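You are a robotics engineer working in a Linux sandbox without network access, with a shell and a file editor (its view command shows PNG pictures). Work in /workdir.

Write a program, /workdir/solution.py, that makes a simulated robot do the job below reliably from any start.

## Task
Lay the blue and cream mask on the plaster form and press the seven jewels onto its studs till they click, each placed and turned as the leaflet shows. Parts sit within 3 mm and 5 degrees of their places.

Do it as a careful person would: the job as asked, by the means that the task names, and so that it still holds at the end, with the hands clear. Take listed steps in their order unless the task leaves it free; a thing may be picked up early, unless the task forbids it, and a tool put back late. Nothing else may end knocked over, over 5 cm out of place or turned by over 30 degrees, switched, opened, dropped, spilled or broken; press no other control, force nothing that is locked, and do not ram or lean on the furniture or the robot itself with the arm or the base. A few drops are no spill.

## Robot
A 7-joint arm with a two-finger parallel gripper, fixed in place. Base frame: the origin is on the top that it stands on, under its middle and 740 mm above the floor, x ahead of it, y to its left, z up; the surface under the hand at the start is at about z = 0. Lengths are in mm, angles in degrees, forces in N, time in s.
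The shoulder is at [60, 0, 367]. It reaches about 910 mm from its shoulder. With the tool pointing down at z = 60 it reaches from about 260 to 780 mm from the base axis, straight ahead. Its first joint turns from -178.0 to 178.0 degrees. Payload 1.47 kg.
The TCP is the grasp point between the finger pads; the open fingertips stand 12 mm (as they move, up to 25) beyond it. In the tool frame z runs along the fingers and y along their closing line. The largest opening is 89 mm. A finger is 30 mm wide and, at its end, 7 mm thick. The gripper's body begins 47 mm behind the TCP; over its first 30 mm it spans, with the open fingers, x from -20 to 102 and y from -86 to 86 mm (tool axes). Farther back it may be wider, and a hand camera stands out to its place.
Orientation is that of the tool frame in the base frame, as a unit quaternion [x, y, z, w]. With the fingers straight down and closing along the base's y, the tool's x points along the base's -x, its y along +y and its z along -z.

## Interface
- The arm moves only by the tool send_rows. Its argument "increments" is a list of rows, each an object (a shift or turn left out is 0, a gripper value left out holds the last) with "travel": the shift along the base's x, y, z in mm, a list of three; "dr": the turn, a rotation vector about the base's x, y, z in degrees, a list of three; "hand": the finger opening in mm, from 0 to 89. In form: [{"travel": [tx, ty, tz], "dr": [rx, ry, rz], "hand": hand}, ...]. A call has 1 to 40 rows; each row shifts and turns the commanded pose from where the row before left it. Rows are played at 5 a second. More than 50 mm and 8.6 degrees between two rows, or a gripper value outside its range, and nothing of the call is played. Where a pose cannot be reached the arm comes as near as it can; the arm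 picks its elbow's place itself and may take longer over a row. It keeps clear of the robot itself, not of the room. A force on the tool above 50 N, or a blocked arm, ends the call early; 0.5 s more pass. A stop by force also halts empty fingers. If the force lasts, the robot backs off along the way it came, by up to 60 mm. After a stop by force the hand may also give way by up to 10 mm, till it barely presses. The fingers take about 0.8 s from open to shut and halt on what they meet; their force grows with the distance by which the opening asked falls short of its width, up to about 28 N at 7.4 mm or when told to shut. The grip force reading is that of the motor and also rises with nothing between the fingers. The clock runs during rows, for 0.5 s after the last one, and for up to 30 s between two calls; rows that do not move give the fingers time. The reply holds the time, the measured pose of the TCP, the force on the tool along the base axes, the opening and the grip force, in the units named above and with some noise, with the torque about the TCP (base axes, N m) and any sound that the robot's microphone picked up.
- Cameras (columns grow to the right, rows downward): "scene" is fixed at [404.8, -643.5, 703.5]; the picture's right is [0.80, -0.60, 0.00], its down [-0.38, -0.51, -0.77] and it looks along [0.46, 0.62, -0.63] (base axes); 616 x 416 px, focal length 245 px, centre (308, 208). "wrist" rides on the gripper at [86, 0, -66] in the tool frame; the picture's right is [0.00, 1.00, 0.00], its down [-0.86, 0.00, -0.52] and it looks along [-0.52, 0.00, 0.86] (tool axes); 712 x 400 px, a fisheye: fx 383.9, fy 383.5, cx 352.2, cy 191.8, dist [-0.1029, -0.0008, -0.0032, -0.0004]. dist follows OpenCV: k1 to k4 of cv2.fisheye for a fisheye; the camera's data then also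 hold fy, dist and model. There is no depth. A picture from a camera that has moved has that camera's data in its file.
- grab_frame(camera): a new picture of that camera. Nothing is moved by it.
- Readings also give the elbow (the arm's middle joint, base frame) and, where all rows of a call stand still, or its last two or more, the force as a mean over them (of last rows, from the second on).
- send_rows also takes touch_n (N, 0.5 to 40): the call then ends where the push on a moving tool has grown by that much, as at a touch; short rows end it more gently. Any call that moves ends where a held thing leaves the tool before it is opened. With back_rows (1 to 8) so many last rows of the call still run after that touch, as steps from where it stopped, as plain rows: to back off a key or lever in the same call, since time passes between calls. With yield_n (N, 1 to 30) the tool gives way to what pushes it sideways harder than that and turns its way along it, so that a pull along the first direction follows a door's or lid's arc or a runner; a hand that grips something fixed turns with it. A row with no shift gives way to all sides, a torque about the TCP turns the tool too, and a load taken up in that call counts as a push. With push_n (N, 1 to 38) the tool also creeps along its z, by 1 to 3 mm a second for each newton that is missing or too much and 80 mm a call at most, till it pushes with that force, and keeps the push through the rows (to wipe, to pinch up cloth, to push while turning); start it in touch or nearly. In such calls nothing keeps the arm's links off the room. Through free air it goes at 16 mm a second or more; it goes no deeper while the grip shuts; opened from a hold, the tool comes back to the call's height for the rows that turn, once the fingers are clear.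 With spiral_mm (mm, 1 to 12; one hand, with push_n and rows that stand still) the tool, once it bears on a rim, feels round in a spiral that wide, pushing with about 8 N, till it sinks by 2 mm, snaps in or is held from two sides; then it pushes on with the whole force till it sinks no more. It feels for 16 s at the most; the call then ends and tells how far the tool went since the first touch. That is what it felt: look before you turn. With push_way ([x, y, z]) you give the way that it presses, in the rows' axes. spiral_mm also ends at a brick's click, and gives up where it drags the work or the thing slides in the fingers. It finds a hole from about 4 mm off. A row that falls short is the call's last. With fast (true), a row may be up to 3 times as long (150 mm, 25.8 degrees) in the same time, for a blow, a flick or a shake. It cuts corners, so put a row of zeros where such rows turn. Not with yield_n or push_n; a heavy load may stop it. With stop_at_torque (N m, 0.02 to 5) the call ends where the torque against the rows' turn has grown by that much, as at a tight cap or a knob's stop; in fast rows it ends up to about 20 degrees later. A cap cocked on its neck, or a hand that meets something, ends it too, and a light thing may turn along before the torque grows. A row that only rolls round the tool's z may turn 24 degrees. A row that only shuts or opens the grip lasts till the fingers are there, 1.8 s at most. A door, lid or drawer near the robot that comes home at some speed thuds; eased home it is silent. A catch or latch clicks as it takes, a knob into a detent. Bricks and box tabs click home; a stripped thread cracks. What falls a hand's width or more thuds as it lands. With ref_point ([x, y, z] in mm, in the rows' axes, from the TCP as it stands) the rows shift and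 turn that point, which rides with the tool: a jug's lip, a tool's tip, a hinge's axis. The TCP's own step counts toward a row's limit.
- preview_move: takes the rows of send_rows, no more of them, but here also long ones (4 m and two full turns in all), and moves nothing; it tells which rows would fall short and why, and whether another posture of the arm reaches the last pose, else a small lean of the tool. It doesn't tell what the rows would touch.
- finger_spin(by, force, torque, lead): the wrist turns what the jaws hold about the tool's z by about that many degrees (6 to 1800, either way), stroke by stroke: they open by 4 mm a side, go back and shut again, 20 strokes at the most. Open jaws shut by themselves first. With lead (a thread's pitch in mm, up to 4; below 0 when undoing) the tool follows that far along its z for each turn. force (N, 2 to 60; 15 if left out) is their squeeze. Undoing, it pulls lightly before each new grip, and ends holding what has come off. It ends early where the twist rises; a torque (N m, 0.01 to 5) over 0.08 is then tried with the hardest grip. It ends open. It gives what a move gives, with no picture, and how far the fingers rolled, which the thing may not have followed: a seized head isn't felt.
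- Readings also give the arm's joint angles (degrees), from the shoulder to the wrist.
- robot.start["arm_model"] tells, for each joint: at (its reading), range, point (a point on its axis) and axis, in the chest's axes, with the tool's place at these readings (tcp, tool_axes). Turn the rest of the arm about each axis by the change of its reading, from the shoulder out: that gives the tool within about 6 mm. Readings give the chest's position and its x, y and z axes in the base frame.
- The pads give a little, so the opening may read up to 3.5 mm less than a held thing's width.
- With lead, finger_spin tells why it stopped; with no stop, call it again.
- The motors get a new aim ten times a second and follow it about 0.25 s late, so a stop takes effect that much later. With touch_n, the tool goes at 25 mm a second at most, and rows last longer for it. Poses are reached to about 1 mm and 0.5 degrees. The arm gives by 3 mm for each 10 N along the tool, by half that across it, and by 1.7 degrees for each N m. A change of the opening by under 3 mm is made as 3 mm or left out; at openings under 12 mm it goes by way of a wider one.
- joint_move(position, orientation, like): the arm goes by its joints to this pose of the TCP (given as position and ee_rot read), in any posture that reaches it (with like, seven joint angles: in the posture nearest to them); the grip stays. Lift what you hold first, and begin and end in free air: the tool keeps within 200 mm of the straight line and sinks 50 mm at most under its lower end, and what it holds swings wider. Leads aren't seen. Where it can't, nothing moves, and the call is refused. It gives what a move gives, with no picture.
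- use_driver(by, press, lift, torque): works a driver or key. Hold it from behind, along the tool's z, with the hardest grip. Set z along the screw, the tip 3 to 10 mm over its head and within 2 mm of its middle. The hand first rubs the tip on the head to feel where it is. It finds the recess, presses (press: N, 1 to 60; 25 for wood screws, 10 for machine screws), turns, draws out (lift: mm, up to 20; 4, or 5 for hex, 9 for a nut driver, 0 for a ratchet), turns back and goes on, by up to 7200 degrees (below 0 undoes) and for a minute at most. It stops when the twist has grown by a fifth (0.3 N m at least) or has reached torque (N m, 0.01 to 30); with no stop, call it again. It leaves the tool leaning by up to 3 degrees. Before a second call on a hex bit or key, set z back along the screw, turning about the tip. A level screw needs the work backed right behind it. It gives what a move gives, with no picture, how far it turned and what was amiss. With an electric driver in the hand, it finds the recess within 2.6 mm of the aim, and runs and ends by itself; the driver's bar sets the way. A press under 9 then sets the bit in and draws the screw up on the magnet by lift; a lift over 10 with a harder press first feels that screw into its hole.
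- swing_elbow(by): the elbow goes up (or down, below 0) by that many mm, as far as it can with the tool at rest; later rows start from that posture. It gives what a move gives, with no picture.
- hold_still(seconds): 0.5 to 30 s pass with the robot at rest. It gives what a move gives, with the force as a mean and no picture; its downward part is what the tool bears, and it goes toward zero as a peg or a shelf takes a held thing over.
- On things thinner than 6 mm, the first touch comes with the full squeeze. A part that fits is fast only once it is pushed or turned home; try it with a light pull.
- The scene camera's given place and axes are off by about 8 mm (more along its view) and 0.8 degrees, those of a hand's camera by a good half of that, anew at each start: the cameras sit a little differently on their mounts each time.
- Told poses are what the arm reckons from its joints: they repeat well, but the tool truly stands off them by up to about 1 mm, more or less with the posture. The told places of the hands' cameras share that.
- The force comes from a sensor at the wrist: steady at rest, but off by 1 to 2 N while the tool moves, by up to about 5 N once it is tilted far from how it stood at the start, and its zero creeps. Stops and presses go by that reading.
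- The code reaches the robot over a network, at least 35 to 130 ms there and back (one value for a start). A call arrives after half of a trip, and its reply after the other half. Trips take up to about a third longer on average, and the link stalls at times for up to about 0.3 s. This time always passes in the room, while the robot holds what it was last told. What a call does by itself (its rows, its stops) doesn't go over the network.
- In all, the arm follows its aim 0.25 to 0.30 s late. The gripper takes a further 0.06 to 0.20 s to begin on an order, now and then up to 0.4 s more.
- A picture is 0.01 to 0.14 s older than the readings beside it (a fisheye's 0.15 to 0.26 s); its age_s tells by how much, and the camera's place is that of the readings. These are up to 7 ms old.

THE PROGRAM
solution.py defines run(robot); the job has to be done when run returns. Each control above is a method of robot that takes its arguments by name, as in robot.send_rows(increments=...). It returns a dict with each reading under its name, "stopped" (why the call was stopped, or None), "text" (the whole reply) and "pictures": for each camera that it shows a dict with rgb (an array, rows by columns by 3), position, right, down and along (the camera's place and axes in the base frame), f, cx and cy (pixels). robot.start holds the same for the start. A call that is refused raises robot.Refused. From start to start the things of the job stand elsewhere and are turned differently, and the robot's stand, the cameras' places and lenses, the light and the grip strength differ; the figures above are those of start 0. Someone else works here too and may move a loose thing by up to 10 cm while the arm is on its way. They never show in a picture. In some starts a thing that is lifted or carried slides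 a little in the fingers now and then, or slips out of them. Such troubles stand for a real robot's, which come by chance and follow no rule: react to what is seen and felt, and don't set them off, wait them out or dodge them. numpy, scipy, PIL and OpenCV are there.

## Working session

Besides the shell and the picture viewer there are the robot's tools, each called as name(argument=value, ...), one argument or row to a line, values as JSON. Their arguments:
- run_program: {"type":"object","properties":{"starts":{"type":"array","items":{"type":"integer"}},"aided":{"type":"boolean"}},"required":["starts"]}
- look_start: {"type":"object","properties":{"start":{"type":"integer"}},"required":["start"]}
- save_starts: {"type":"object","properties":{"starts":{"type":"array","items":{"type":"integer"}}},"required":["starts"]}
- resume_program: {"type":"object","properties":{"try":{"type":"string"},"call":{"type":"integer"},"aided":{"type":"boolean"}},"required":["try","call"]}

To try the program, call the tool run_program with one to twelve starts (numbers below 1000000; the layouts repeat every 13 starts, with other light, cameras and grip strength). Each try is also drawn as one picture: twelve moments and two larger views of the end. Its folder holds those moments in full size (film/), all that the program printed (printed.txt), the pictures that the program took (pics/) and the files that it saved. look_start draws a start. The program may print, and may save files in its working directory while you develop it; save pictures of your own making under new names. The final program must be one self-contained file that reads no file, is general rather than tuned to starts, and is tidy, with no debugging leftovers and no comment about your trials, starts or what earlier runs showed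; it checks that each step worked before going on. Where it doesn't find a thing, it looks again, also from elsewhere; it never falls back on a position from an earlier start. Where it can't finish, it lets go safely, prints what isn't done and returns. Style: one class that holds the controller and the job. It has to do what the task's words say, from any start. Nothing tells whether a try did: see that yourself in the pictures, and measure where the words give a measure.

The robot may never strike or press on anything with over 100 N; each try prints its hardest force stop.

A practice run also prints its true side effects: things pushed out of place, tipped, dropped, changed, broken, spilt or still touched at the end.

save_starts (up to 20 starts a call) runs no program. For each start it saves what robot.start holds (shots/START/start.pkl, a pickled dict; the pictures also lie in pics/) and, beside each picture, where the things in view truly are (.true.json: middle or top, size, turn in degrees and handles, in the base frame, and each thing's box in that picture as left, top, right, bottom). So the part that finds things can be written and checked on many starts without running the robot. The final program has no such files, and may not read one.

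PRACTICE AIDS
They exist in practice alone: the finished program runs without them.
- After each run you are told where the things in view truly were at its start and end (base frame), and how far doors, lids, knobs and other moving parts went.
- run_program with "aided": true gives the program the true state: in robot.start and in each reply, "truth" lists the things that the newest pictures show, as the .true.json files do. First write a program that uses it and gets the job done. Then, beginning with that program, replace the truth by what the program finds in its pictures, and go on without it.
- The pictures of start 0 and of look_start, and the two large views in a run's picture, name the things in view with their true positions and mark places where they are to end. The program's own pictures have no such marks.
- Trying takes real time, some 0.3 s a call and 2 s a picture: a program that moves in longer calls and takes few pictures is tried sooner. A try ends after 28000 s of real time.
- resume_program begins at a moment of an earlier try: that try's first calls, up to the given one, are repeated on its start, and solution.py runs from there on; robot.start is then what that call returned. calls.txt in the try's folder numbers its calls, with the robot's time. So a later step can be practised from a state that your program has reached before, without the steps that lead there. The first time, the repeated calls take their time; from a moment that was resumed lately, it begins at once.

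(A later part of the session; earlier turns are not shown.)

```bash
cd /workdir && cat src/p2_arm.py src/p3_camera.py
```

```text
    # ------------------------------------------------------------------ the arm's geometry

    def chain(self, joints):
        """Tool poses, joint points and joint axes for a stack of joint angles."""
        model = self.arm
        rotation, shift = np.tile(np.eye(3), (len(joints), 1, 1)), np.zeros((len(joints), 3))
        points, axes = [], []
        for angle, point, axis in zip((joints - model.zero).T, model.points, model.axes):
            points.append(rotation @ point + shift)
            axes.append(rotation @ axis)
            rotation = rotation @ turn(axis, angle)
            shift = points[-1] - rotation @ point
        return frame(rotation, shift) @ model.tool, np.stack(points, 1), np.stack(axes, 1)

    def correction(self, joints, poses, rest):
        """The least joint steps toward the poses, beside the steps in rest; and how far off the tool is."""
        tool, points, axes = self.chain(joints)
        miss = np.c_[(poses[:, :3, 3] - tool[:, :3, 3]) / 300,
                     np.radians(turn_vector(poses[:, :3, :3] @ np.swapaxes(tool[:, :3, :3], 1, 2)))]
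        slopes = np.concatenate([np.cross(axes, tool[:, None, :3, 3] - points) / 300, axes], 2)
        wanted = miss - np.einsum("nji,nj->ni", slopes, np.radians(rest))
        normal = np.swapaxes(slopes, 1, 2) @ slopes + 1e-3 * np.eye(6)
        step = rest + np.degrees(slopes @ np.linalg.solve(normal, wanted[..., None]))[..., 0]
        return step * np.minimum(1, 20 / (np.abs(step).max(1, keepdims=True) + 1e-9)), np.linalg.norm(miss, axis=1)

    def sweep(self, poses):
        """The joint angles that the arm, moving as little as it can, goes through along tool poses."""
        track = [self.joints[None]]
        for pose in poses:
            joints = track[-1]
            for _ in range(3):
                joints = joints + self.correction(joints, pose[None], 0 * joints)[0]
            track.append(joints)
        return np.vstack(track)

    def postures(self, poses):
        """Elbow-up joint angles for a stack of tool poses, and which of them can be taken."""
        joints = np.tile([0.0, 20, 0, 110, 0, 50, 0], (len(poses), 1))
        joints[:, 0] = azimuth(poses[:, :3, 3] - 250 * poses[:, :3, 2] - SHOULDER)
        across = np.einsum("nij,ni->nj", self.chain(joints)[0][:, :3, :3], poses[:, :3, 0])
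        joints[:, 6] = azimuth(across)
        for count in range(28):
            step, miss = self.correction(joints, poses, -joints * [0, 0, 0.4, 0, 0.15, 0, 0] * (count < 20))
            joints += step
            joints[:, :6] = np.clip(joints[:, :6], [-170, -100, -90, 22, -150, -80], [170, 110, 90, 176, 150, 150])
        joints[:, 6] = wrapped(joints[:, 6])
        return joints, (miss < 2e-3) & (np.abs(joints[:, 6]) < 163)

    # ------------------------------------------------------------------ room to move

    def distance(self, points, ignore=()):
        """Distance from points to the table and the known things on it."""
        reach = np.minimum(points[..., 2], box_distance(points, *STAND_PLATE) - 4)
        for x, y, radius, top in STAND_POSTS:
            aside = np.hypot(points[..., 0] - x, points[..., 1] - y) - radius
            reach = np.minimum(reach, np.maximum(aside, points[..., 2] - top))
        if self.board is not None:
            local = place(inverse(self.board), points)
            reach = np.minimum(reach, box_distance(local, (*-BOARD_HALF, -50), (*BOARD_HALF, BOARD_TOP)))
        if self.leaflet is None:
            reach = np.minimum(reach, points[..., 2] - LEAFLET_TOP)
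        else:
            x, y, z = np.moveaxis(place(inverse(self.leaflet.pose), points), -1, 0)
            lean = np.radians(LEAFLET_LEAN)
            front = z * np.sin(lean) - y * np.cos(lean)
            reach = np.minimum(reach, np.max([front, np.abs(x) - self.leaflet.half, z - LEAFLET_TOP - 10], 0) - 5)
        if self.form is not None:
            reach = np.minimum(reach, form_distance(place(inverse(self.form), points)))
        if self.mask is not None and "mask" not in ignore:
            reach = np.minimum(reach, mask_distance(place(inverse(self.mask), points), self.set))
        for jewel in self.loose:
            near = np.abs(points - jewel.pose[:3, 3]).max(-1) < 110
            if near.any() and not any(jewel is other for other in ignore):
                local = place(inverse(jewel.pose), points[near])
                reach[near] = np.minimum(reach[near], jewel_distance(local, jewel.kind or "red") - jewel.doubt)
        return reach

    def off_board(self, points):
        """How far points lie outside the board's edge."""
        return np.max(np.abs(place(inverse(self.board), points)[..., :2]) - BOARD_HALF, -1)

    def height_over_floor(self, points, room=0.0):
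        """How far each set of points can sink till one has just its room over the board or the table."""
        return (points[..., 2] - room - BOARD_TOP * (self.off_board(points) < room)).min(-1)

    def clearance(self, poses, opening, ignore=()):
        """Least spare room of the hand at each pose."""
        points, room = hand_shape(opening)
        return (self.distance(place(poses, points), ignore) - room).min(-1)

    def arm_clearance(self, joints):
        """Least spare room of the forearm and the wrist in each posture."""
        _, pivots, axes = self.chain(joints)
        forearm = pivots[:, None, 5] - axes[:, None, 4] * np.array([0, 70, 140, 210, 280])[:, None]
        return self.distance(np.hstack([forearm, forearm[:, :3] + 55 * axes[:, None, 5]])).min(-1) - 58

    def workable(self, poses, opening, spare, ignore=()):
        """Which of the poses the arm can take with that much spare room."""
        joints, fine = self.postures(poses)
        return fine & (self.clearance(poses, opening, ignore) >= spare) & (self.arm_clearance(joints) >= 15)

    def room_to_reach(self, grasps, openings, spare, ignore=()):
        """Spare room of the hand on its way in to each grasp; -inf where there is too little or no reach."""
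        room = np.full(len(grasps), np.inf)
        for back, opening in [(0, opening) for opening in openings] + [(back, max(openings)) for back in (12, 25)]:
            left = room >= spare
            room[left] = np.minimum(room[left], self.clearance(grasps[left] @ frame(origin=-back * Z), opening, ignore))
        for back in (-3, HOVER):
            left = np.flatnonzero(room >= spare)
            if len(left):
                poses = grasps[left] @ frame(origin=-back * Z)
                room[left[~self.workable(poses, max(openings), spare + min(back, 4) - 1, ignore)]] = -np.inf
        return np.where(room >= spare, room, -np.inf)

    # ------------------------------------------------------------------ moving

    def note(self, reply):
        self.reply = reply
        self.tool = frame(Rotation.from_quat(reply["ee_rot"]).as_matrix(), reply["position"])
        self.joints = np.array(reply["joint angles"], float)
        self.opening = reply["gripper_width"]
        for sound in re.findall("snap|click|pop", str(reply.get("heard"))):
            self.clicked = sound != "pop"
        return reply

    def steps_through(self, poses, stride, swing=8.0):
        """Shifts and turns, none longer than a stride and a swing, from where the tool stands through the poses."""
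        steps, last = [], self.tool
        for pose in poses:
            step = np.r_[pose[:3, 3] - last[:3, 3], turn_vector(pose[:3, :3] @ last[:3, :3].T)]
            count = int(np.ceil(max(np.linalg.norm(step[:3]) / stride, np.linalg.norm(step[3:]) / swing, 1e-9)))
            steps += [step / count] * count
            last = pose
        return steps

    def rows_through(self, poses, stride, swing=8.0):
        return [{"travel": step[:3].tolist(), "dr": step[3:].tolist()} for step in self.steps_through(poses, stride, swing)]

    def play(self, rows, **options):
        """Send rows; false if they were stopped."""
        for start in range(0, len(rows), 40):
            if self.note(self.robot.send_rows(increments=rows[start:start + 40], **options))["stopped"]:
                return False
        return True

    def glide(self, pose, stride=20.0, **options):
        """Go straight to a pose; false if the move was stopped."""
        return self.play(self.rows_through([pose], stride), **options)

    def settle_at(self, pose):
        """Take out what is left of the way to a pose close by."""
        for _ in range(3):
            off, askew = gap_between(self.tool, pose)
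            if off < 0.25 and askew < 0.25:
                break
            self.glide(pose, 5.0)

    def grip(self, opening):
        self.note(self.robot.send_rows(increments=[{"hand": float(opening)}]))
        self.note(self.robot.hold_still(seconds=0.5))

    def spread(self, opening):
        """Set the empty fingers to an opening, rising first till they have room for that."""
        if abs(opening - self.opening) < 2:
            return
        poses = shifted(self.tool, np.outer(np.arange(0, 101, 10), Z))
        room = np.min([self.clearance(poses, width) for width in np.linspace(self.opening, opening, 9)], 0)
        rise = np.argmax(np.minimum(room, 8))
        if room[rise] > 2 and (rise == 0 or self.glide(poses[rise], 10.0)):
            self.grip(opening)

    def route(self, goal, onward):
        """Tool poses along a way to the goal that is free for the hand, its load and the arm, or None."""
        ends = np.array([self.tool, goal])
        outward = (ends[:, :3, 3] - SHOULDER) * [1, 1, 0]
        span = np.linalg.norm(outward, axis=1)
        for height, least in lattice((0, 110, 160, 220, 290, 350), (0, 370)[:1 + (span.min() < 350)]):
            wanted = np.maximum(np.clip(span, 300, 520) if height > 200 else span, least)
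            raised = shifted(ends, np.maximum(height - ends[:, 2, 3], 0)[:, None] * Z + unit(outward) * (wanted - span)[:, None])
            (start, end), fine = self.postures(raised)
            if not fine[1]:
                continue
            if not fine[0]:
                start = self.joints
            probe = self.chain(np.linspace(start, end, 21))[0]
            steps = np.array([gap_between(a, b) for a, b in zip(probe, probe[1:])]).max(0) * 20
            path = self.chain(np.linspace(start, end, 2 + int(max(steps[0] / PACE, steps[1] / 7.8))))[0]
            ramps = [shifted(end, np.linspace(0, 1, 9)[:, None] * (top - end)[:3, 3]) for end, top in zip(ends, raised)]
            at_ends, way = self.room_with_load(ends), [raised[0], *path[1:-1], raised[1], goal]
            if (all(self.room_with_load(ramp).min() >= min(here - 0.5, 4) for ramp, here in zip(ramps, at_ends))
                    and self.room_with_load(path).min() >= min(at_ends.min() - 0.5 if height == 0 else 12, 12)
                    and self.arm_follows(way + [shifted(goal, onward)])):
                return way
        return None

    def room_with_load(self, poses):
        spare = self.clearance(poses, self.opening)
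        if self.load is not None:
            spare = np.minimum(spare, self.distance(place(poses, self.load)).min(-1))
        return spare

    def arm_follows(self, way):
        """Whether the arm, from its present posture, stays within its ranges and clear of things."""
        joints = self.sweep(list(accumulate(self.steps_through(way, PACE + 2, 8.4), nudged, initial=self.tool)))
        room = self.arm_clearance(joints)
        return (room.min() >= min(room[0] - 1, 8) and gap_between(self.chain(joints[-1:])[0][0], way[-1])[0] < 2
                and np.all((joints > self.arm.ranges[:, 0] + 1) & (joints < self.arm.ranges[:, 1] - 1)))

    def travel(self, goals, onward=0 * Z, astray=130):
        """Go to the first of the goals that has a free way, with that shift after it; gives it, or None."""
        goals = np.reshape(goals, (-1, 4, 4))
        for again in (False, True):
            if again or self.elbow_astray() > astray:
                self.straighten()
            way = first(self.route(goal, onward) for goal in goals[:None if again else 2])
            if way:
                if not self.play(self.rows_through(way, PACE + 2, 8.4)):
                    return None
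                off, askew = gap_between(self.tool, way[-1])
                if off < 4 and askew < 2:
                    return way[-1]
        return None

    def elbow_astray(self):
        """How far the elbow stands from where the elbow-up posture would have it."""
        elbows = self.chain(np.array([self.joints, self.postures(self.tool[None])[0][0]]))[1][:, 3]
        return np.linalg.norm(elbows[0] - elbows[1])

    def straighten(self):
        """Bring the arm into its elbow-up posture, well above the table."""
        here = self.tool[:3, 3]
        outward = (here - SHOULDER) * [1, 1, 0]
        spot = SHOULDER + unit(outward) * np.clip(np.linalg.norm(outward), 330, 430) + max(here[2], 300) * Z
        self.play(self.rows_through([shifted(self.tool, max(200 - here[2], 0) * Z),
                                     frame(self.tool[:3, :3], spot)], PACE))
        side = np.clip(wrapped(azimuth(self.tool[:3, 0]) - azimuth(outward)), -120, 120)
        for rise, share in lattice((0, 80), (1, 0.5, 0, -0.5, -1)):
            pose = frame(hand_turn(azimuth(outward) + share * side), spot + rise * Z)
            with suppress(self.robot.Refused):
                self.note(self.robot.joint_move(
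                    position=pose[:3, 3].tolist(), orientation=Rotation.from_matrix(pose[:3, :3]).as_quat().tolist(),
                    like=self.postures(pose[None])[0][0].tolist()))
                return

    # ------------------------------------------------------------------ the hand camera

    def snap(self):
        self.note(self.robot.hold_still(seconds=0.5))
        return self.view_of(self.robot.grab_frame(camera="wrist")["pictures"]["wrist"])

    def view_of(self, shot):
        """A picture with its camera, and the pixels that are neither lens rim nor hand."""
        axes = Rotation.from_matrix(np.transpose([shot["right"], shot["down"], shot["along"]])).as_matrix()
        view = SimpleNamespace(
            rgb=shot["rgb"].astype(np.float32), told=frame(axes, shot["position"]), dist=np.array(shot["dist"]),
            focus=np.array([shot["f"], shot["fy"]]), centre=np.array([shot["cx"], shot["cy"]]),
            tool=self.tool, colours={})
        view.light = (view.rgb / 255) ** 2.2
        rows, columns = np.indices(view.rgb.shape[:2])
        view.seen = (np.hypot(columns - view.centre[0], rows - view.centre[1]) < 0.86 * shot["f"]).astype(np.float32)
        view.seen[[0, -1]] = 0
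        points = hand_shape(self.opening)[0]
        for side in (1, -1):
            finger = points[(side * points[:, 1] > 0) & (points[:, 2] > -45)]
            hull = cv2.convexHull(self.project(view, place(self.tool, finger)).astype(np.int32))
            cv2.fillConvexPoly(view.seen, hull, 0)
            cv2.polylines(view.seen, [hull], True, 0, 8 if self.calibrated else 50)
        return view

    def colour(self, view, name):
        """How much each pixel has that colour, from 0 to 1."""
        if name not in view.colours:
            level = cv2.GaussianBlur(view.rgb, (0, 0), 0.6) * np.float32(100 * np.exp(BOARD_TINT) / self.white)
            log = np.log(level + 6)
            spot = np.clip((log[..., [0, 2]] - log[..., 1:2] + 2) * 50, 0, 200)
            lit = np.clip((level.max(-1) - 14) / 12, 0, 1)
            view.colours[name] = cv2.remap(self.chart[name], np.ascontiguousarray(spot), None, cv2.INTER_LINEAR) * lit
        return view.colours[name]

    def eye(self, view):
        return (view.told @ self.mount)[:3, 3]

    def project(self, view, points, mount=None):
        local = place(inverse(view.told @ (self.mount if mount is None else mount)), points)
        aside = np.hypot(local[..., 0], local[..., 1]) + 1e-9
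        angle = np.minimum(np.arctan2(aside, local[..., 2]), 1.4)
        bent = angle * np.polyval([*view.dist[::-1], 1], angle ** 2)
        return view.centre + view.focus * local[..., :2] * (bent / aside)[..., None]

    def visible(self, view, points):
        """Which points are in the picture, hidden neither by the hand nor by the robot's stand."""
        clear, sight = sample(view.seen, self.project(view, points)) > 0.99, self.eye(view) - points
        for level in np.linspace(STAND_PLATE[0][2], STAND_PLATE[1][2], 3):
            crossing = points + sight * np.clip((level - points[..., 2:]) / sight[..., 2:], 0, 1)
            clear &= box_distance(crossing, *STAND_PLATE) > 6
        return clear

    def covered(self, view, bodies):
        """1 at the pixels that any of the convex bodies covers, each given by its corners."""
        image = np.zeros_like(view.seen)
        for corners in bodies:
            cv2.fillConvexPoly(image, cv2.convexHull(self.project(view, corners).round().astype(np.int32)), 1)
        return image

    def from_above(self, views, images, points, shown=repeat(True)):
        """What the images show at the points, the nearest and steepest views first; 0 where unseen."""
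        total, weights = 0, 0.002
        for view, image, clear in zip(views, images, shown):
            sight = self.eye(view) - points
            weight = (clear & self.visible(view, points)) * (300 * sight[..., 2] / (sight ** 2).sum(-1)) ** 3
            total, weights = total + sample(image, self.project(view, points)) * weight, weights + weight
        return np.float32(total / weights)

    def layer(self, views, name, points):
        """1 where the points have that colour, -1 where they have another, 0 where unseen."""
        return self.from_above(views, [2 * self.colour(view, name) - 1 for view in views], points)

    def trace(self, view, image, points, onward, contrast, reach):
        """The nearest strong edges across the model's: their pixels, normals and strength."""
        pixels = self.project(view, points)
        along = unit(self.project(view, points + 0.1 * unit(onward)) - pixels)
        normal, blur = along[:, ::-1] * [1, -1], max(0.7, reach / 8)
        steps = np.arange(-reach - 3, reach + 3.1, 0.5)
        line = pixels[:, None] + steps[:, None] * normal[:, None]
        profile = np.atleast_3d(np.mean([sample(image, line + side * along[:, None]) for side in (-1, 0, 1)], 0))
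        slope = 5 * blur * ndimage.gaussian_filter1d(profile, 2 * blur, axis=1, order=1, mode="nearest")
        rise = np.linalg.norm(slope, axis=-1) if contrast is None else np.einsum("nsc,nc->ns", slope, contrast)
        rise = rise / np.sqrt(profile.mean((1, 2))[:, None] + 0.02)
        best = np.argmax((rise * np.exp(-0.5 * (steps / reach) ** 2))[:, 3:-3], 1) + 3
        best += np.argmax(np.take_along_axis(rise, best[:, None] + np.arange(-2, 3), 1), 1) - 2
        before, peak, after = np.take_along_axis(rise, best[:, None] + np.arange(-1, 2), 1).T
        offset = steps[best] + 0.25 * np.clip((after - before) / (2 * peak - before - after + 1e-9), -2, 2)
        return pixels + offset[:, None] * normal, normal, peak * (peak >= np.maximum(before, after))

    def fit(self, views, pose, edges, reaches, firm=LOOSE, colour=None, calibrate=False):
        """Fit a model's edges to the pictures. Gives the pose and the share of edges that agree."""
        step = np.zeros(12 if calibrate else 6)
        held, mount = np.r_[firm, MOUNT_FIRM][:len(step)], self.mount

        def state(step):
            return nudged(pose, step[:6]), nudged(mount, step[6:]) if calibrate else mount

        def misses(step):
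            moved, camera = state(step)
            return np.concatenate([((self.project(view, place(moved, local), camera) - pixels) * normal).sum(1)
                                   for view, local, pixels, normal in marks])

        def softened(step, scale):
            miss = misses(step)
            return np.r_[np.sign(miss) * scale * np.sqrt(np.log1p((miss / scale) ** 2)), step * held]

        for reach in reaches:
            moved, marks, expected = state(step)[0], [], 0
            for view in views:
                local, onward, contrast = edges(place(inverse(moved), self.eye(view)))
                points, image = place(moved, local), view.light
                if colour:
                    image, contrast = self.colour(view, colour), -np.ones((len(local), 1))
                pixels, normal, strength = self.trace(view, image, points, onward @ moved[:3, :3].T, contrast, reach)
                shown = self.visible(view, points)
                keep = shown & (strength > (0.3 if colour else 0.05))
                marks.append((view, local[keep], pixels[keep], normal[keep]))
                expected += shown.sum()
            step = least_squares(softened, step, args=(max(0.5, reach / 4),), max_nfev=12).x
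            self.mount = state(step)[1]
        return state(step)[0], np.sum(np.abs(misses(step)) < 1) / max(expected, 40)

    def viewpoints(self, target, distance, width):
        """Workable tool poses that show the target from that far, and how much of it each shows."""
        side, slant = lattice(np.arange(-150, 151, 30), (-35, -18, 0, 18, 35)).T
        rotation = hand_turn(azimuth(target - SHOULDER) + side, slant - 31.15)
        poses = frame(rotation, target - rotation @ (LENS + distance * SIGHT))
        poses = poses[self.workable(poses, self.opening, 14) & (self.room_with_load(poses) >= 14)]
        ends = target + width * np.array([0 * X, X, -X, Y, -Y])[:, None]
        sight = place(poses, LENS)[:, None, None] - ends
        lines = ends + unit(sight) * np.linspace(50, distance, 10)[:, None]
        return poses, (self.distance(lines).min(-1) > 0).mean(-1)

    def look(self, target, distance, width=10, others=()):
        """A picture of the target: from above, or from as unlike the other views as may be."""
        for farther in (1, 1.3, 1.7):
            poses, shown = self.viewpoints(target, distance * farther, width)
            if not np.any(shown > 0.5):
                continue
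            sights = poses[:, :3, :3] @ SIGHT
            swing = np.linalg.norm(turn_vector(poses[:, :3, :3] @ self.tool[:3, :3].T), axis=1)
            merit = -np.degrees(np.arccos(np.clip(-sights[:, 2], -1, 1)))
            if others:
                merit = np.min([60 * np.linalg.norm(sights - other.told[:3, 2], axis=1)
                                + 12 * np.linalg.norm(poses[:, :3, 1] - other.told[:3, 0], axis=1)
                                for other in others], 0)
            flatness = np.maximum(145 - tilt_of(poses), 0)
            if self.travel(poses[np.argsort(0.12 * swing + 0.8 * flatness - merit - 200 * shown)][:6]) is not None:
                return self.snap()
        return None

    def views_of(self, target, distance, width, count, views=()):
        views = list(views)
        for _ in range(count - len(views)):
            view = self.look(target, distance, width, views)
            views += [view] if view is not None else []
        return views
```

```bash
cd /workdir && cat src/p4_survey.py src/p5_jewels.py
```

```text
    # ------------------------------------------------------------------ finding the big things

    def overlook(self, target):
        """A picture of a spot from higher than anything on the table, and from near the robot."""
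        outward = (target - SHOULDER) * [1, 1, 0]
        span = np.linalg.norm(outward)
        back = span - np.clip(span, (330, 400, 470), (450, 480, 510))
        rotations = hand_turn(azimuth(outward), -31.15 - np.degrees(np.arctan2(back, OVERLOOK)))
        eyes = SHOULDER + np.outer(span - back, unit(outward)) + OVERLOOK * Z
        self.travel(frame(rotations, eyes - rotations @ LENS))
        return self.snap()

    def place_board(self, views):
        """Fit the board, the least red of all large surfaces; false if none is in the pictures."""
        logs = [np.log(cv2.blur(view.rgb, (5, 5)) + 4) for view in views]
        lit = [(view.seen > 0) & (log[..., 1] > np.median(log[..., 1]) - 0.7) for view, log in zip(views, logs)]
        tints = [log[..., [0, 2]] - log[..., 1:2] for log in logs]
        pool = np.vstack([tint[where] for tint, where in zip(tints, lit)])
        own = np.median(pool[pool[:, 0] < np.percentile(pool[:, 0], 5)], 0)
        images = [np.clip((0.1 - np.linalg.norm(tint - own, axis=-1)) / 0.03, -1, 1) * where
                  for tint, where in zip(tints, lit)]
        floor = floor_grid(frame(origin=SHOULDER), (1100, 1100), 8)
        layers = [self.from_above(views, images, floor + BOARD_TOP * Z)]

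        def stencil(x, y):
            outside = np.maximum(np.abs(x) - BOARD_HALF[0], np.abs(y) - BOARD_HALF[1])
            return [np.clip(-outside / 4, -1, 1) * (outside < 50)]

        pose, score = best_spot(layers, floor, stencil, 490, np.arange(0, 180, 3))
        if score < 15000:
            return False
        pose, _ = best_spot(layers, floor, stencil, 490, azimuth(pose[:3, 0]) + np.arange(-2, 2.1, 0.5))
        self.board = pose @ frame(turn(Z, 180 * (pose[:3, 1] @ pose[:3, 3] < 0)))
        inside = place(self.board, lattice(np.arange(-380, 381, 10), np.arange(-110, 111, 10), (BOARD_TOP,)))
        colours = []
        for view, image in zip(views, images):
            pixels = self.project(view, inside)
            colours.append(sample(view.rgb, pixels)[sample(image, pixels) > 0.5])
        self.white = np.median(np.vstack(colours), 0)
        return True

    def find_board(self):
        """Find the board and take pictures that cover it."""
        views, facing = [self.view_of(self.robot.start["pictures"]["wrist"])], azimuth(self.tool[:3, 3] - SHOULDER)
        for swing in (0, 60, -60, 120, -120, 180):
            if self.place_board(views):
                break
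            views.append(self.overlook(SHOULDER + turn(Z, facing + swing) @ (500 * X)))
        for _ in range(3):
            if self.board is None:
                raise Unfinished("the board was not found")
            before = self.board
            self.overview = self.cover_board()
            self.place_board(views + self.overview)
            if gap_between(before, self.board)[0] < 120:
                break
        self.measure_board(self.overview, (12, 6, 3))

    def measure_board(self, views, reaches):
        self.board = levelled(self.fit(views, self.board, board_edges, reaches, 30 * LEVEL, "board")[0], 0)

    def cover_board(self):
        spots = place(self.board, np.outer((-290, 0, 290), X))
        if np.linalg.norm(spots[0] - self.tool[:3, 3]) > np.linalg.norm(spots[-1] - self.tool[:3, 3]):
            spots = spots[::-1]
        return [self.overlook(spot) for spot in spots]

    def place_leaflet(self, views):
        """Find the lower edge of the leaflet that stands behind the board."""
        floor = floor_grid(self.board @ frame(origin=(0, 205, 0)), (600, 72), 3)
        layer = (self.layer(views, "pale", floor) - self.layer(views, "wood", floor)) / 2

        def stencil(x, y):
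            return [np.where((np.abs(x) < LEAFLET_HALF) & (y > 0), 1, -1) * (np.abs(y) < 24) * (np.abs(x) < 250)]

        pose, score = best_spot([layer], floor, stencil, 255, azimuth(self.board[:3, 0]) + np.arange(-12, 12.1, 1))
        self.leaflet = SimpleNamespace(pose=pose, half=LEAFLET_HALF + 5)
        if score < 9000:
            self.leaflet = SimpleNamespace(pose=self.board @ frame(origin=(0, 155, 0)), half=400)

    def work_floor(self, height, cell, centre=None, half=(540, 300)):
        """A level grid over the work, and which of its points are not on the leaflet."""
        floor = floor_grid(self.board if centre is None else centre, half, cell) + height * Z
        x, y, _ = np.moveaxis(place(inverse(self.leaflet.pose), floor), -1, 0)
        return floor, (y < -0.4 * height) | (np.abs(x) > self.leaflet.half + 10 + y)

    def spot_form(self, views):
        floor, free = self.work_floor(BOARD_TOP + 25, 4)

        def stencil(x, y):
            outside = np.maximum(np.abs(x) - FORM_HALF[0], np.abs(y) - FORM_HALF[1])
            return [np.where(outside < 0, 1, -1) * (outside < 20)]

        layer = np.where(free, self.layer(views, "pale", floor), -1)
        pose, score = best_spot([layer], floor, stencil, 140, np.arange(0, 180, 4))
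        return shifted(pose, -25 * Z) if score > 14000 else None

    def brow_side(self, views, pose):
        """The form's pose turned so that its eyes, which sit below its middle, show their walls."""
        angles = np.radians(np.arange(0, 360, 10))
        ring = np.c_[19 * np.cos(angles), 8 * np.sin(angles) * np.abs(np.sin(angles)) ** 0.6]
        x, y = (FORM_EYE + ring @ turn(Z, EYE_SLANT)[:2, :2].T).T
        ring = np.c_[x, y, FORM_TOP + arch(x) + 4]
        both, shade = [pose, pose @ frame(turn(Z, 180))], np.zeros(2)
        for view in views:
            rough = ndimage.gaussian_gradient_magnitude(np.log(view.rgb.mean(-1) + 5), 1.8)
            shade += [sample(rough, self.project(view, place(way, np.vstack([ring, ring * [-1, 1, 1]])))).mean() for way in both]
        return both[np.argmax(shade)]

    def measure_form(self, views, pose):
        """Fit the form; the first time, the camera's seat on the hand is fitted with it."""
        mount, calibrate = self.mount, not self.calibrated
        pose, _ = self.fit(views[:1], pose, form_edges, (30, 15), LEVEL, "pale")
        pose, _ = self.fit(views, pose, form_edges, (30, 14, 6), LOOSE, "pale", calibrate)
        pose, agreement = self.fit(views, pose, form_edges, (4, 2, 2), LOOSE, None, calibrate)
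        if agreement < 0.55:
            self.mount = mount
            return False
        self.form, self.calibrated = self.brow_side(views, pose), True
        return True

    def spot_mask(self, views):
        """Roughly where the mask lies."""
        floor, free = self.work_floor(BOARD_TOP + 27, 3)
        layers = [(self.layer(views, name, floor) + np.abs(self.layer(views, name, floor))) / 2 * free for name in ("blue", "pale")]

        def stencil(x, y):
            brow, band, chin = (mask_line(index, x) for index in range(3))
            blue, cream = (y < brow) & (y > band), (y < band) & (y > chin)
            near = (np.abs(x) < 105) & (np.abs(y) < 55)
            return [np.where(blue & (np.abs(x) < 92), 1, -0.5 * near), 0.2 * (cream - 1.0 * blue) * (np.abs(x) < 92)]

        pose, score = best_spot(layers, floor, stencil, 120, np.arange(0, 360, 5))
        return shifted(pose, -27 * Z) if score > 600 else None

    def mask_guesses(self, views, near):
        """Rough poses, the likeliest first, of a mask that lies anyhow near a point."""
        points = lattice(*[np.arange(-180, 181, 6)] * 2, np.arange(10, 130, 6)) + near * [1, 1, 0]
        votes = place(inverse(self.leaflet.pose), points)[:, 1] < 0.3 * points[:, 2] - 5
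        for view in views:
            band = cv2.GaussianBlur(np.maximum(self.evidence(view, "blue")[..., 1], 0), (0, 0), 4)
            votes = votes * sample(band, self.project(view, points))
        votes *= votes > 0.2 * votes.max()
        if not votes.any():
            return
        coarse, fine = mask_skin(6.0), mask_skin(3.0)
        band = coarse[0][coarse[2] == 1].mean(0)
        yaw, lean, tilt = lattice(np.arange(0, 360, 15), np.arange(0, 360, 30), np.arange(5, 90, 18)).T
        rotations = turn(Z, lean) @ turn(X, tilt) @ turn(Z, yaw - lean)
        poses = frame(rotations, votes @ points / votes.sum() - rotations @ band)
        areas, fits = self.likeness(views, "blue", poses, coarse)[0], []
        for sector in np.array_split(np.arange(len(poses)), 8):
            pose = poses[sector[np.argmax(areas[sector])]]
            for skin, probe in ((coarse, 4.0), (fine, 1.5)):
                step, cost = least_cost(lambda steps: -self.likeness(views, "blue", nudged(pose, steps, band), skin)[0],
                                        np.array([1, 1, 1, 1.5, 1.5, 1]), probe)
                pose = nudged(pose, step, band)
            fits.append((cost, pose))
        yield from (pose for _, pose in sorted(fits, key=lambda fit: fit[0])[:3])

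    def measure_mask(self, views, pose, firm=LOOSE, squeeze=1.0):
        """The mask's pose fitted to the pictures from a guess within a few mm, or None."""
        def edges(eye):
            points, onward, contrast = mask_edges(eye)
            sights = points[:, None] + unit(eye - points)[:, None] * np.arange(0, 40, 3)[:, None]
            bare = np.ones(len(points), bool)
            for boss, kind in self.set.items():
                bare &= jewel_distance(sights - BOSSES[boss], kind).min(1) > 1.5
            return (points + (squeeze - 1) * (points[:, 1:2] - CHEEK[1]) * Y)[bare], onward[bare], contrast[bare]

        fits = []
        for reaches in ((5,), (20, 12, 8, 5)):
            start = self.fit(views, pose, edges, reaches, np.maximum(firm, 2 * LEVEL))[0]
            fits.append(self.fit(views, start, edges, (3, 2), firm))
        pose, agreement = max(fits, key=lambda fit: fit[1])
        self.agreement = agreement
        return pose if agreement > 0.45 else None

    def survey(self):
        """Find the board and the leaflet, and roughly everything that lies there."""
        self.spread(WIDE_OPEN)
        self.find_board()
        self.place_leaflet(self.overview)
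        self.form, self.mask = self.spot_form(self.overview), self.spot_mask(self.overview)
        self.loose = self.spot_jewels(self.overview)
        self.find_form()
        self.measure_board(self.overview, (6, 3, 2))

    def look_round(self, attempt):
        """New pictures of the whole board, from other places at each attempt."""
        if attempt == 0:
            self.overview = self.cover_board()
        else:
            spots = lattice((-1, 1), np.linspace(-1, 1, 3 + attempt), (0,))
            spots = np.c_[spots[:, 1] * spots[:, 0] * 360, spots[:, 0] * (50 + 40 * attempt), spots[:, 2]]
            views = [self.look(spot, 330, 0) for spot in place(self.board, spots)]
            self.overview = [view for view in views if view is not None] or self.overview
        return self.overview

    def find_form(self):
        for attempt in range(4):
            if self.form is not None:
                views = self.views_of(place(self.form, 30 * Z), 230, 60, 4)
                if len(views) > 1 and self.measure_form(views, self.form):
                    return
            self.form = self.spot_form(self.look_round(attempt))
        raise Unfinished("the plaster form was not found")

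    def find_mask(self):
        """Measure the mask from close by; look for it anew if it is not where it was."""
        self.spread(WIDE_OPEN)
        searches = 0
        for _ in range(8):
            guess = self.mask
            if guess is not None:
                views = self.views_of(place(guess, 25 * Z), 200, 60, 3)
                starts = chain([guess], self.mask_guesses(views, guess[:3, 3])) if views else ()
                self.mask = first(self.measure_mask(views, start) for start in starts)
                if self.mask is not None and gap_between(self.mask, guess)[0] < 40:
                    return views
            if self.mask is None and searches < 4:
                self.mask, searches = self.spot_mask(self.look_round(searches)), searches + 1
        raise Unfinished("the mask was not found")

    # ------------------------------------------------------------------ finding the jewels

    def evidence(self, view, kind):
        """For and against each pixel being that jewel's cup and stone, or the mask's cream, blue and gold."""
        if (kind, "evidence") not in view.colours:
            main, gold = self.colour(view, kind), self.colour(view, "gold")
            if kind == "blue":
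                main = main + sum(self.colour(view, name) for name in set(self.set.values()) - {"orange"})
                votes = [0.3 * self.colour(view, "pale") - main - self.colour(view, "board"), 2 * main + gold - 1,
                         cv2.GaussianBlur(2 * gold, (0, 0), 3)]
            else:
                other = sum(self.colour(view, name) for name in TINTS if name not in (kind, "gold", "orange", "pale"))
                other[ndimage.binary_fill_holes(main > 0.5) & (main < 0.5)] = 0
                votes = [gold + 0.4 * self.colour(view, "orange") - other, main + 0.3 * gold * (kind == "orange") - other]
            view.colours[kind, "evidence"] = np.dstack(votes) * view.seen[..., None]
        return view.colours[kind, "evidence"]

    def likeness(self, views, kind, poses, skin):
        """The area, in square mm a view, that speaks for the thing at each pose; and all its area."""
        middles, areas, paint = skin
        points, areas, total, whole = place(poses, middles), areas @ np.swapaxes(poses[:, :3, :3], 1, 2), 0, 0
        for view in views:
            sight = self.eye(view) - points
            span = np.linalg.norm(sight, axis=-1)
            facing = np.maximum((areas * sight).sum(-1), 0) * span.mean() ** 2 / span ** 3
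            votes = sample(self.evidence(view, kind), self.project(view, points))[:, np.arange(len(paint)), paint]
            total, whole = total + (facing * votes).sum(1), whole + facing.sum(1)
        return total / len(views), whole / len(views)

    def fit_jewel(self, views, kind, pose, firm=LOOSE, level=None, spacing=0.8):
        """The jewel's best pose near a guess, the area that speaks for it and that area's share."""
        skin, corners = jewel_skin(kind, spacing), jewel_corners(kind)

        def costs_of(steps):
            poses = nudged(pose, steps, JEWEL_MIDDLE)
            costs = 30 * np.sum((steps * firm) ** 2, 1) - self.likeness(views, kind, poses, skin)[0]
            return costs if level is None else costs + 4 * (place(poses, corners)[..., 2].min(1) - level) ** 2

        step, cost = least_cost(costs_of, 1 / np.hypot(np.repeat([1, 1 / 6], 3), firm), 0.3 * spacing)
        pose = nudged(pose, step, JEWEL_MIDDLE)
        area, whole = self.likeness(views, kind, pose[None], skin)
        return SimpleNamespace(kind=kind, pose=pose, level=level, score=-cost, share=area[0] / whole[0], doubt=1.0)

    def trace_rim(self, view, kind, pose):
        """An upright jewel's pose refined by its gold rim, if the view looks down on it."""
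        if unit(place(inverse(pose), self.eye(view)))[2] < 0.9:
            return pose
        yellow = cv2.GaussianBlur(view.rgb[..., :2].min(-1) - view.rgb[..., 2], (0, 0), 0.6)
        rim = finer(outline(kind), 0.5)

        def moved(step):
            return pose @ frame(turn(Z, 4 * step[2]), [*step[:2], 0])

        def cost(step):
            rings = rim + outward(rim) * (np.array([-1, 0, 1]) + step[3] - RIM_INSET)[:, None, None]
            pixels = self.project(view, place(moved(step), rings @ [X, Y] + RIM_HEIGHT * Z))
            return ndimage.map_coordinates(yellow, pixels.T[::-1], order=1).mean(0) @ [0.3, -1, 0.7]

        start = np.vstack([np.zeros(4), 0.4 * np.eye(4)])
        step = minimize(cost, start[0], method="Nelder-Mead", options={"initial_simplex": start, "xatol": 0.01, "fatol": 0.01}).x
        return moved(step) if np.abs(step).max() < 2 else pose

    def blocks(self):
        """The form and the mask as arched blocks: their poses, their half sizes and their heights."""
        if self.laid:
            return [(self.form, FORM_HALF, FORM_TOP + JEWEL_HEIGHT + 6)]
        blocks = (self.form, FORM_HALF, FORM_TOP), (self.mask, np.add(MASK_HALF, 3), MASK_TOP + 6)
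        return [block for block in blocks if block[0] is not None]

    def in_sight(self, view, points):
        """Which points on the floor are hidden neither by the form nor by the mask."""
        clear = True
        for pose, half, top in self.blocks():
            eye, local = place(inverse(pose), self.eye(view))[:2], place(inverse(pose), points)[..., :2]
            shade = sample(self.covered(view, [place(pose, arched_block(half, top))]), self.project(view, points))
            clear &= (shade == 0) | ((local * np.sign(eye) > half) & (np.abs(eye) > half)).any(-1)
        return clear

    def jewel_tint(self, view):
        """How much each pixel shows a loose jewel: with the glints on its stone, without the mask's trim."""
        gold, stones = self.colour(view, "gold"), sum(self.colour(view, kind) for kind in SAME_AFTER)
        tint = np.maximum(gold + stones, ndimage.binary_fill_holes(gold + stones > 0.5) * self.colour(view, "pale"))
        if not self.laid:
            return tint
        collar = (BOSS_RADIUS + 1) * turn(Z, np.arange(0, 360, 30)) @ X
        bosses = self.covered(view, [place(self.mask, boss + np.vstack([collar, collar - 3 * Z])) for boss in BOSSES])
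        jewels = self.covered(view, [place(self.mask, BOSSES[boss] + 1.1 * jewel_corners(kind)) for boss, kind in self.set.items()])
        size = 1 + 2 * int(3 * view.focus[0] / np.linalg.norm(self.eye(view) - place(self.mask, BOSSES[0])))
        stray = cv2.morphologyEx((stones + gold * (1 - bosses)) * (1 - jewels), cv2.MORPH_OPEN,
                                 cv2.getStructuringElement(cv2.MORPH_ELLIPSE, (size, size)))
        return np.where(self.covered(view, [place(self.form, arched_block(FORM_HALF, FORM_TOP + 20))]), stray, tint)

    def spots_on(self, views, surface, shown):
        """Small patches of jewel colour on a grid of 2 mm, of which each view shows a part."""
        tint = self.from_above(views, [self.jewel_tint(view) for view in views], surface, shown)
        stones = {kind: cv2.blur(self.from_above(views, [self.colour(view, kind) for view in views], surface, shown), (7, 7))
                  for kind in SAME_AFTER}
        near, round_it = cv2.GaussianBlur(tint, (0, 0), 2.2), cv2.GaussianBlur(tint, (0, 0), 10)
        peaks = (near == cv2.dilate(near, np.ones((15, 15)))) & (near > 0.3) & (near > 2.2 * round_it)
        spots = []
        for peak in zip(*np.nonzero(peaks)):
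            kind = max(stones, key=lambda name: stones[name][peak])
            spots.append(SimpleNamespace(kind=kind if stones[kind][peak] > 0.25 else None, doubt=ROUGH,
                                         pose=frame(origin=surface[peak] - 4 * Z)))
        return spots

    def spot_jewels(self, views, centre=None, half=(540, 270)):
        """Jewels that are not yet known: on and round the board, or loose on the laid mask."""
        floor, free = self.work_floor(13, 2, centre, half)
        spots = self.spots_on(views, floor, [free & self.in_sight(view, floor) for view in views])
        if self.laid:
            x, y = np.meshgrid(*(np.arange(-reach, reach + 1, 2) for reach in FORM_HALF))
            spots += self.spots_on(views, place(self.form, np.dstack([x, y, FORM_TOP + arch(x) + 11])), repeat(True))
        return [spot for spot in spots if all(np.linalg.norm((spot.pose - other.pose)[:2, 3]) > 16 for other in self.loose)]

    def on_form(self, point):
        return self.laid and np.all(np.abs(place(inverse(self.form), point)[:2]) < FORM_HALF + 1)

    def jewel_near(self, views, spot, reach):
        """The middle of the jewel that the views show nearest to a spot."""
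        steps = np.arange(-reach, reach + 1, 1.5)
        points = lattice(steps, steps, np.arange(-8, 9, 2)) + [*spot[:2], spot[2] if self.on_form(spot) else 11]
        votes = np.exp(-0.5 * np.sum((points - spot)[:, :2] ** 2, 1) / reach ** 2)
        for view in views:
            blur = 6 * view.focus[0] / np.linalg.norm(self.eye(view) - spot)
            votes *= sample(cv2.GaussianBlur(self.jewel_tint(view), (0, 0), blur), self.project(view, points)) + 0.02
        return points[np.argmax(votes)]

    def identify(self, views, middle):
        """The jewel round a point: of which kind it is and how it rests on the board, the table or the mask."""
        guesses, sight = [], np.mean([unit(self.eye(view) - middle) for view in views], 0)
        outside = self.off_board(middle)
        levels = [None] if self.on_form(middle) else [0.0] * int(outside > -10) + [BOARD_TOP] * int(outside < 8)
        for kind, period in SAME_AFTER.items():
            lean, tilt, spin = lattice(np.arange(0, 360, 30), (0, 35, 90, 130, 180), np.arange(0, period or 1, 30)).T
            keep = (tilt % 180 > 0) | (lean == 0)
            rotations, tilt = (turn(Z, lean) @ turn(X, tilt) @ turn(Z, spin))[keep], tilt[keep]
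            poses = frame(rotations, middle - rotations @ JEWEL_MIDDLE)
            lowest = place(poses, jewel_corners(kind))[..., 2].min(1)
            for level in levels:
                resting = poses if level is None else shifted(poses, np.outer(level - lowest, sight / sight[2]))
                areas = self.likeness(views, kind, resting, jewel_skin(kind, 2.5))[0]
                for angle in np.unique(tilt):
                    best = np.argmax(np.where(tilt == angle, areas, -np.inf))
                    guesses.append((areas[best], kind, resting[best], level))
        fits = [self.fit_jewel(views, kind, pose, LOOSE, level, 1.8)
                for _, kind, pose, level in sorted(guesses, key=lambda guess: -guess[0])[:8]]
        best = max(fits, key=lambda fit: fit.score)
        return self.fit_jewel(views, best.kind, best.pose, LOOSE, best.level)

    def study(self, spot):
        """Replace a roughly known jewel by a measured one, or drop it if none is there."""
        middle, jewel = place(spot.pose, JEWEL_MIDDLE), None
        views = self.views_of(middle, 165, 10, 1)
        self.forget(spot)
        near = self.spot_jewels(views, spot.pose, (70, 70)) if views else []
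        if near:
            spot = min(near, key=lambda other: np.linalg.norm(other.pose[:3, 3] - middle))
            middle = place(spot.pose, JEWEL_MIDDLE)
            self.loose.append(spot)
            views = self.views_of(middle, 165, 10, 3, views)
            self.forget(spot)
            if abs(self.off_board(middle)) < 25:
                self.measure_board(views + self.overview, (10, 5, 3))
            jewel = self.identify(views, self.jewel_near(views, middle, 12))
        if jewel is not None and jewel.share > 0.27:
            if stands(jewel):
                pose = self.fit_jewel(views, jewel.kind, levelled(jewel.pose, jewel.level), 10 * LEVEL).pose
                jewel.pose = self.trace_rim(views[0], jewel.kind, pose)
            self.loose.append(jewel)

    def forget(self, jewel):
        self.loose = [other for other in self.loose if other is not jewel]

    def study_all(self):
        while any(jewel.doubt == ROUGH for jewel in self.loose):
            self.study(min((jewel for jewel in self.loose if jewel.doubt == ROUGH),
                           key=lambda jewel: np.linalg.norm(jewel.pose[:3, 3] - self.tool[:3, 3])))

    def find_jewel(self, kind):
        """A stray jewel on the mask, else a loose one of that kind, else one whose stone is hidden."""
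        for attempt in range(4):
            self.study_all()
            found = ([jewel for jewel in self.loose if jewel.level is None]
                     or [jewel for jewel in self.loose if jewel.kind == kind]
                     or [jewel for jewel in self.loose if tilt_of(jewel.pose) > 110])
            if found:
                return min(found, key=lambda jewel: tilt_of(jewel.pose))
            if attempt < 3:
                self.loose += self.spot_jewels(self.look_round(attempt))
        raise Unfinished(f"no {kind} jewel was found")
```

```bash
cd /workdir && cat src/p6_mask.py
```

```text
    # ------------------------------------------------------------------ taking and leaving

    def back_off(self, way=HOVER):
        """Draw the hand back along its fingers."""
        self.glide(self.tool @ frame(origin=-way * Z), 10.0)

    def hover(self, grasp, opening):
        """Stand off a grasp with the fingers at that opening; false if that place was not reached."""
        self.spread(min(opening, self.opening))
        if self.travel(grasp @ frame(origin=-HOVER * Z), HOVER * grasp[:3, 2], 90) is None:
            return False
        if abs(opening - self.opening) > 2:
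            self.grip(opening)
        return True

    def holds(self, hold):
        return hold.least < self.opening < hold.most

    def bring(self, hold, goals, drop):
        """Carry what is held to that far above one of the goals; gives the goal, or None if it is not there."""
        over = self.travel(shifted(goals, drop * Z), -drop * Z) if self.holds(hold) else None
        return shifted(over, -drop * Z) if over is not None and self.holds(hold) else None

    def take(self, grasp, hold):
        """Go in to a grasp and shut; true if a thing of the right width is held."""
        self.glide(grasp @ frame(origin=-22 * Z), 10.0)
        if self.glide(grasp, 4.0, touch_n=7):
            self.settle_at(grasp)
        elif gap_between(self.tool, grasp)[0] < 2.5:
            self.back_off(1.0)
        if gap_between(self.tool, grasp)[0] < 3.5:
            self.grip(hold.shut)
            self.closed = self.opening
            if self.holds(hold):
                return True
            self.grip(hold.wide)
        self.back_off()
        return False

    def release(self, opening):
        self.grip(opening)
        self.load = None
        self.back_off()

    # ------------------------------------------------------------------ the mask

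    def mask_seat(self):
        return self.form @ frame(origin=MASK_SEAT)

    def mask_lies_home(self):
        return np.linalg.norm(place(self.mask, BOSSES) - place(self.mask_seat(), BOSSES), axis=1).max() < 3.2

    def take_mask(self, grasp, hold):
        """Take the mask by a grasp in its own frame; its pose in the tool's frame, or None."""
        if not self.hover(self.mask @ grasp, hold.wide):
            return None
        seen = self.measure_mask([self.snap()], self.mask, 20 * LEVEL)
        if seen is None or gap_between(seen, self.mask)[0] > 6 or not self.take(seen @ grasp, hold):
            return None
        return inverse(self.tool) @ seen

    def mask_within_reach(self, grasps, hold, spare=2.0):
        return self.room_to_reach(grasps, (hold.wide, hold.width), spare, ["mask"]) > 0

    def letting_go_heights(self, cheeks):
        """For each grasp, the least height over the mask's seat where the hand has room; 0 if none."""
        heights = np.arange(1.0, 15.0)
        ends = (self.mask_seat() @ frame(origin=heights[:, None] * Z))[:, None] @ cheeks
        free = self.mask_within_reach(ends.reshape(-1, 4, 4), CHEEK_HOLD, 1.5).reshape(len(heights), -1)
        return heights[free.argmax(0)] * free.any(0)

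    def towing_tracks(self, cheeks):
        """Runs of mask poses, the shortest first, that slide it to where a cheek can be gripped and level it."""
        corners, body, flat = mask_corners(), mask_skin(6.0)[0], levelled(self.mask, self.mask[2, 3])
        tilt = turn_vector(flat[:3, :3] @ self.mask[:3, :3].T)
        for span, bearing in lattice(np.arange(0, 181, 15), np.arange(0, 360, 20)):
            shifts = np.linspace(0, span, 7)[:, None] * (turn(Z, bearing) @ X)
            sliding = shifted(self.mask, shifts)
            sink = self.height_over_floor(place(flat, corners) + shifts[-1])
            track = np.vstack([sliding, nudged(sliding[-1], np.linspace(0.25, 1, 4)[:, None] * np.r_[0, 0, -sink, tilt])])
            points = place(track, np.vstack([corners, body]))
            heights = self.height_over_floor(place(sliding, corners))
            room = self.distance(np.maximum(points, [-np.inf, -np.inf, BOARD_TOP + 5]), ["mask"]).min(1)
            if (room.min() >= min(room[0] - 1, 2) and room[-1] >= 2 and heights.min() > min(heights[0], 0) - 3
                    and self.mask_within_reach(track[-1] @ cheeks, CHEEK_HOLD, 8.0).any()):
                yield track

    def settling_track(self):
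        """Mask poses that draw a mask perched on the form over its seat, and then down onto it."""
        seat = self.mask_seat()
        off = inverse(seat) @ self.mask
        over = frame(turn(Z, -azimuth(off[:3, 0])) @ off[:3, :3], (off[2, 3] + 1) * Z)
        return np.array([self.mask, seat @ over, seat])

    def tow_mask(self, tracks, skip):
        """Draw the mask along one of the tracks by a bare stud; false if there is no way."""
        studs = stud_grasps([boss for boss in range(len(BOSSES)) if boss not in self.set])
        studs = studs[self.mask_within_reach(self.mask @ studs, STUD_HOLD, 1.0)]
        for track in tracks if len(studs) else ():
            free = studs[[self.mask_within_reach(track @ stud, STUD_HOLD, 1.0).all() for stud in studs]]
            if len(free):
                start, end = track[0] @ free, track[-1] @ free
                pull = np.abs(np.sum(start[:, :2, 1] * (end - start)[:, :2, 3], 1))
                order = np.argsort(np.abs(free[:, 0, 3]) / 200 - pull / (pull.max() + 0.1))
                held = self.take_mask(free[order[2 * skip % len(free)]], STUD_HOLD)
                if held is not None:
                    self.play(self.rows_through(track[1:] @ inverse(held), 4.0, 3.0), touch_n=8)
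                    self.mask = self.tool @ held
                    self.release(STUD_HOLD.wide)
                return True
        return False

    def carry_mask(self, grasp, height):
        """Take the mask and let it go that high over its seat; put it back if the form has gone."""
        held, form_is_there = self.take_mask(grasp, CHEEK_HOLD), True
        if held is None:
            return
        lay, self.mask, self.load = self.tool, None, place(held, mask_corners())
        self.glide(shifted(self.tool, 25 * Z), 6.0)
        over = shifted(self.mask_seat(), 26 * Z)
        arrived = self.bring(CHEEK_HOLD, self.mask_seat() @ inverse(held), 26) is not None
        if arrived:
            view = self.snap()
            seen = self.measure_mask([view], self.tool @ held, np.full(6, 0.5), min(self.opening / CHEEK_FREE, 1))
            held = held if seen is None else inverse(self.tool) @ seen
            self.form_agreement = self.fit([view], self.form, form_edges, (8, 4, 2), 20 * LEVEL)[1]
            form_is_there = self.form_agreement > 0.25
        if arrived and form_is_there:
            self.glide(over @ inverse(held), 5.0)
            self.settle_at(over @ inverse(held))
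            self.glide(self.mask_seat() @ frame(origin=height * Z) @ inverse(held), 3.0, touch_n=5)
        elif self.bring(CHEEK_HOLD, lay, 25) is not None:
            self.glide(lay, 4.0, touch_n=5)
        self.mask = self.tool @ held if self.holds(CHEEK_HOLD) else levelled(self.tool @ held, BOARD_TOP + MASK_SEAT[2])
        self.release(CHEEK_HOLD.wide)
        if gap_between(self.mask, self.mask_seat())[0] < 20:
            self.mask = self.mask_seat()
        if not form_is_there:
            self.find_form()

    def move_mask(self, skip):
        """Bring the mask to the form by a cheek; if no cheek can be gripped, tow it home or clear."""
        cheeks = cheek_grasps()
        heights = self.letting_go_heights(cheeks)
        usable = np.flatnonzero((heights > 0) & self.mask_within_reach(self.mask @ cheeks, CHEEK_HOLD))
        if len(usable):
            self.carry_mask(cheeks[usable[skip % len(usable)]], heights[usable[skip % len(usable)]])
            return
        perched = np.all(np.less(gap_between(self.mask, self.mask_seat()), 25))
        if not self.tow_mask([self.settling_track()] if perched else self.towing_tracks(cheeks[heights > 0]), skip):
            raise Unfinished("the mask cannot be reached")

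    def follow_form(self, views):
        """Measure the form anew in pictures of the mask that lies on it."""
        fits = [self.fit(views, guess, form_edges, (8, 4, 2, 2), LEVEL)
                for guess in (self.mask @ frame(origin=-MASK_SEAT), self.form)]
        pose, agreement = max(fits, key=lambda fit: fit[1])
        if agreement > 0.5:
            self.form = pose

    def lay_mask(self):
        """See to it that the mask lies home on the form; gives the pictures that show it there."""
        for attempt in range(10):
            views = self.find_mask()
            if self.mask[2, 3] > BOARD_TOP + 6:
                self.follow_form(views)
            self.laid = self.mask_lies_home()
            if self.laid:
                return views
            self.move_mask(attempt // 2)
        raise Unfinished("the mask does not lie home on the form")
```

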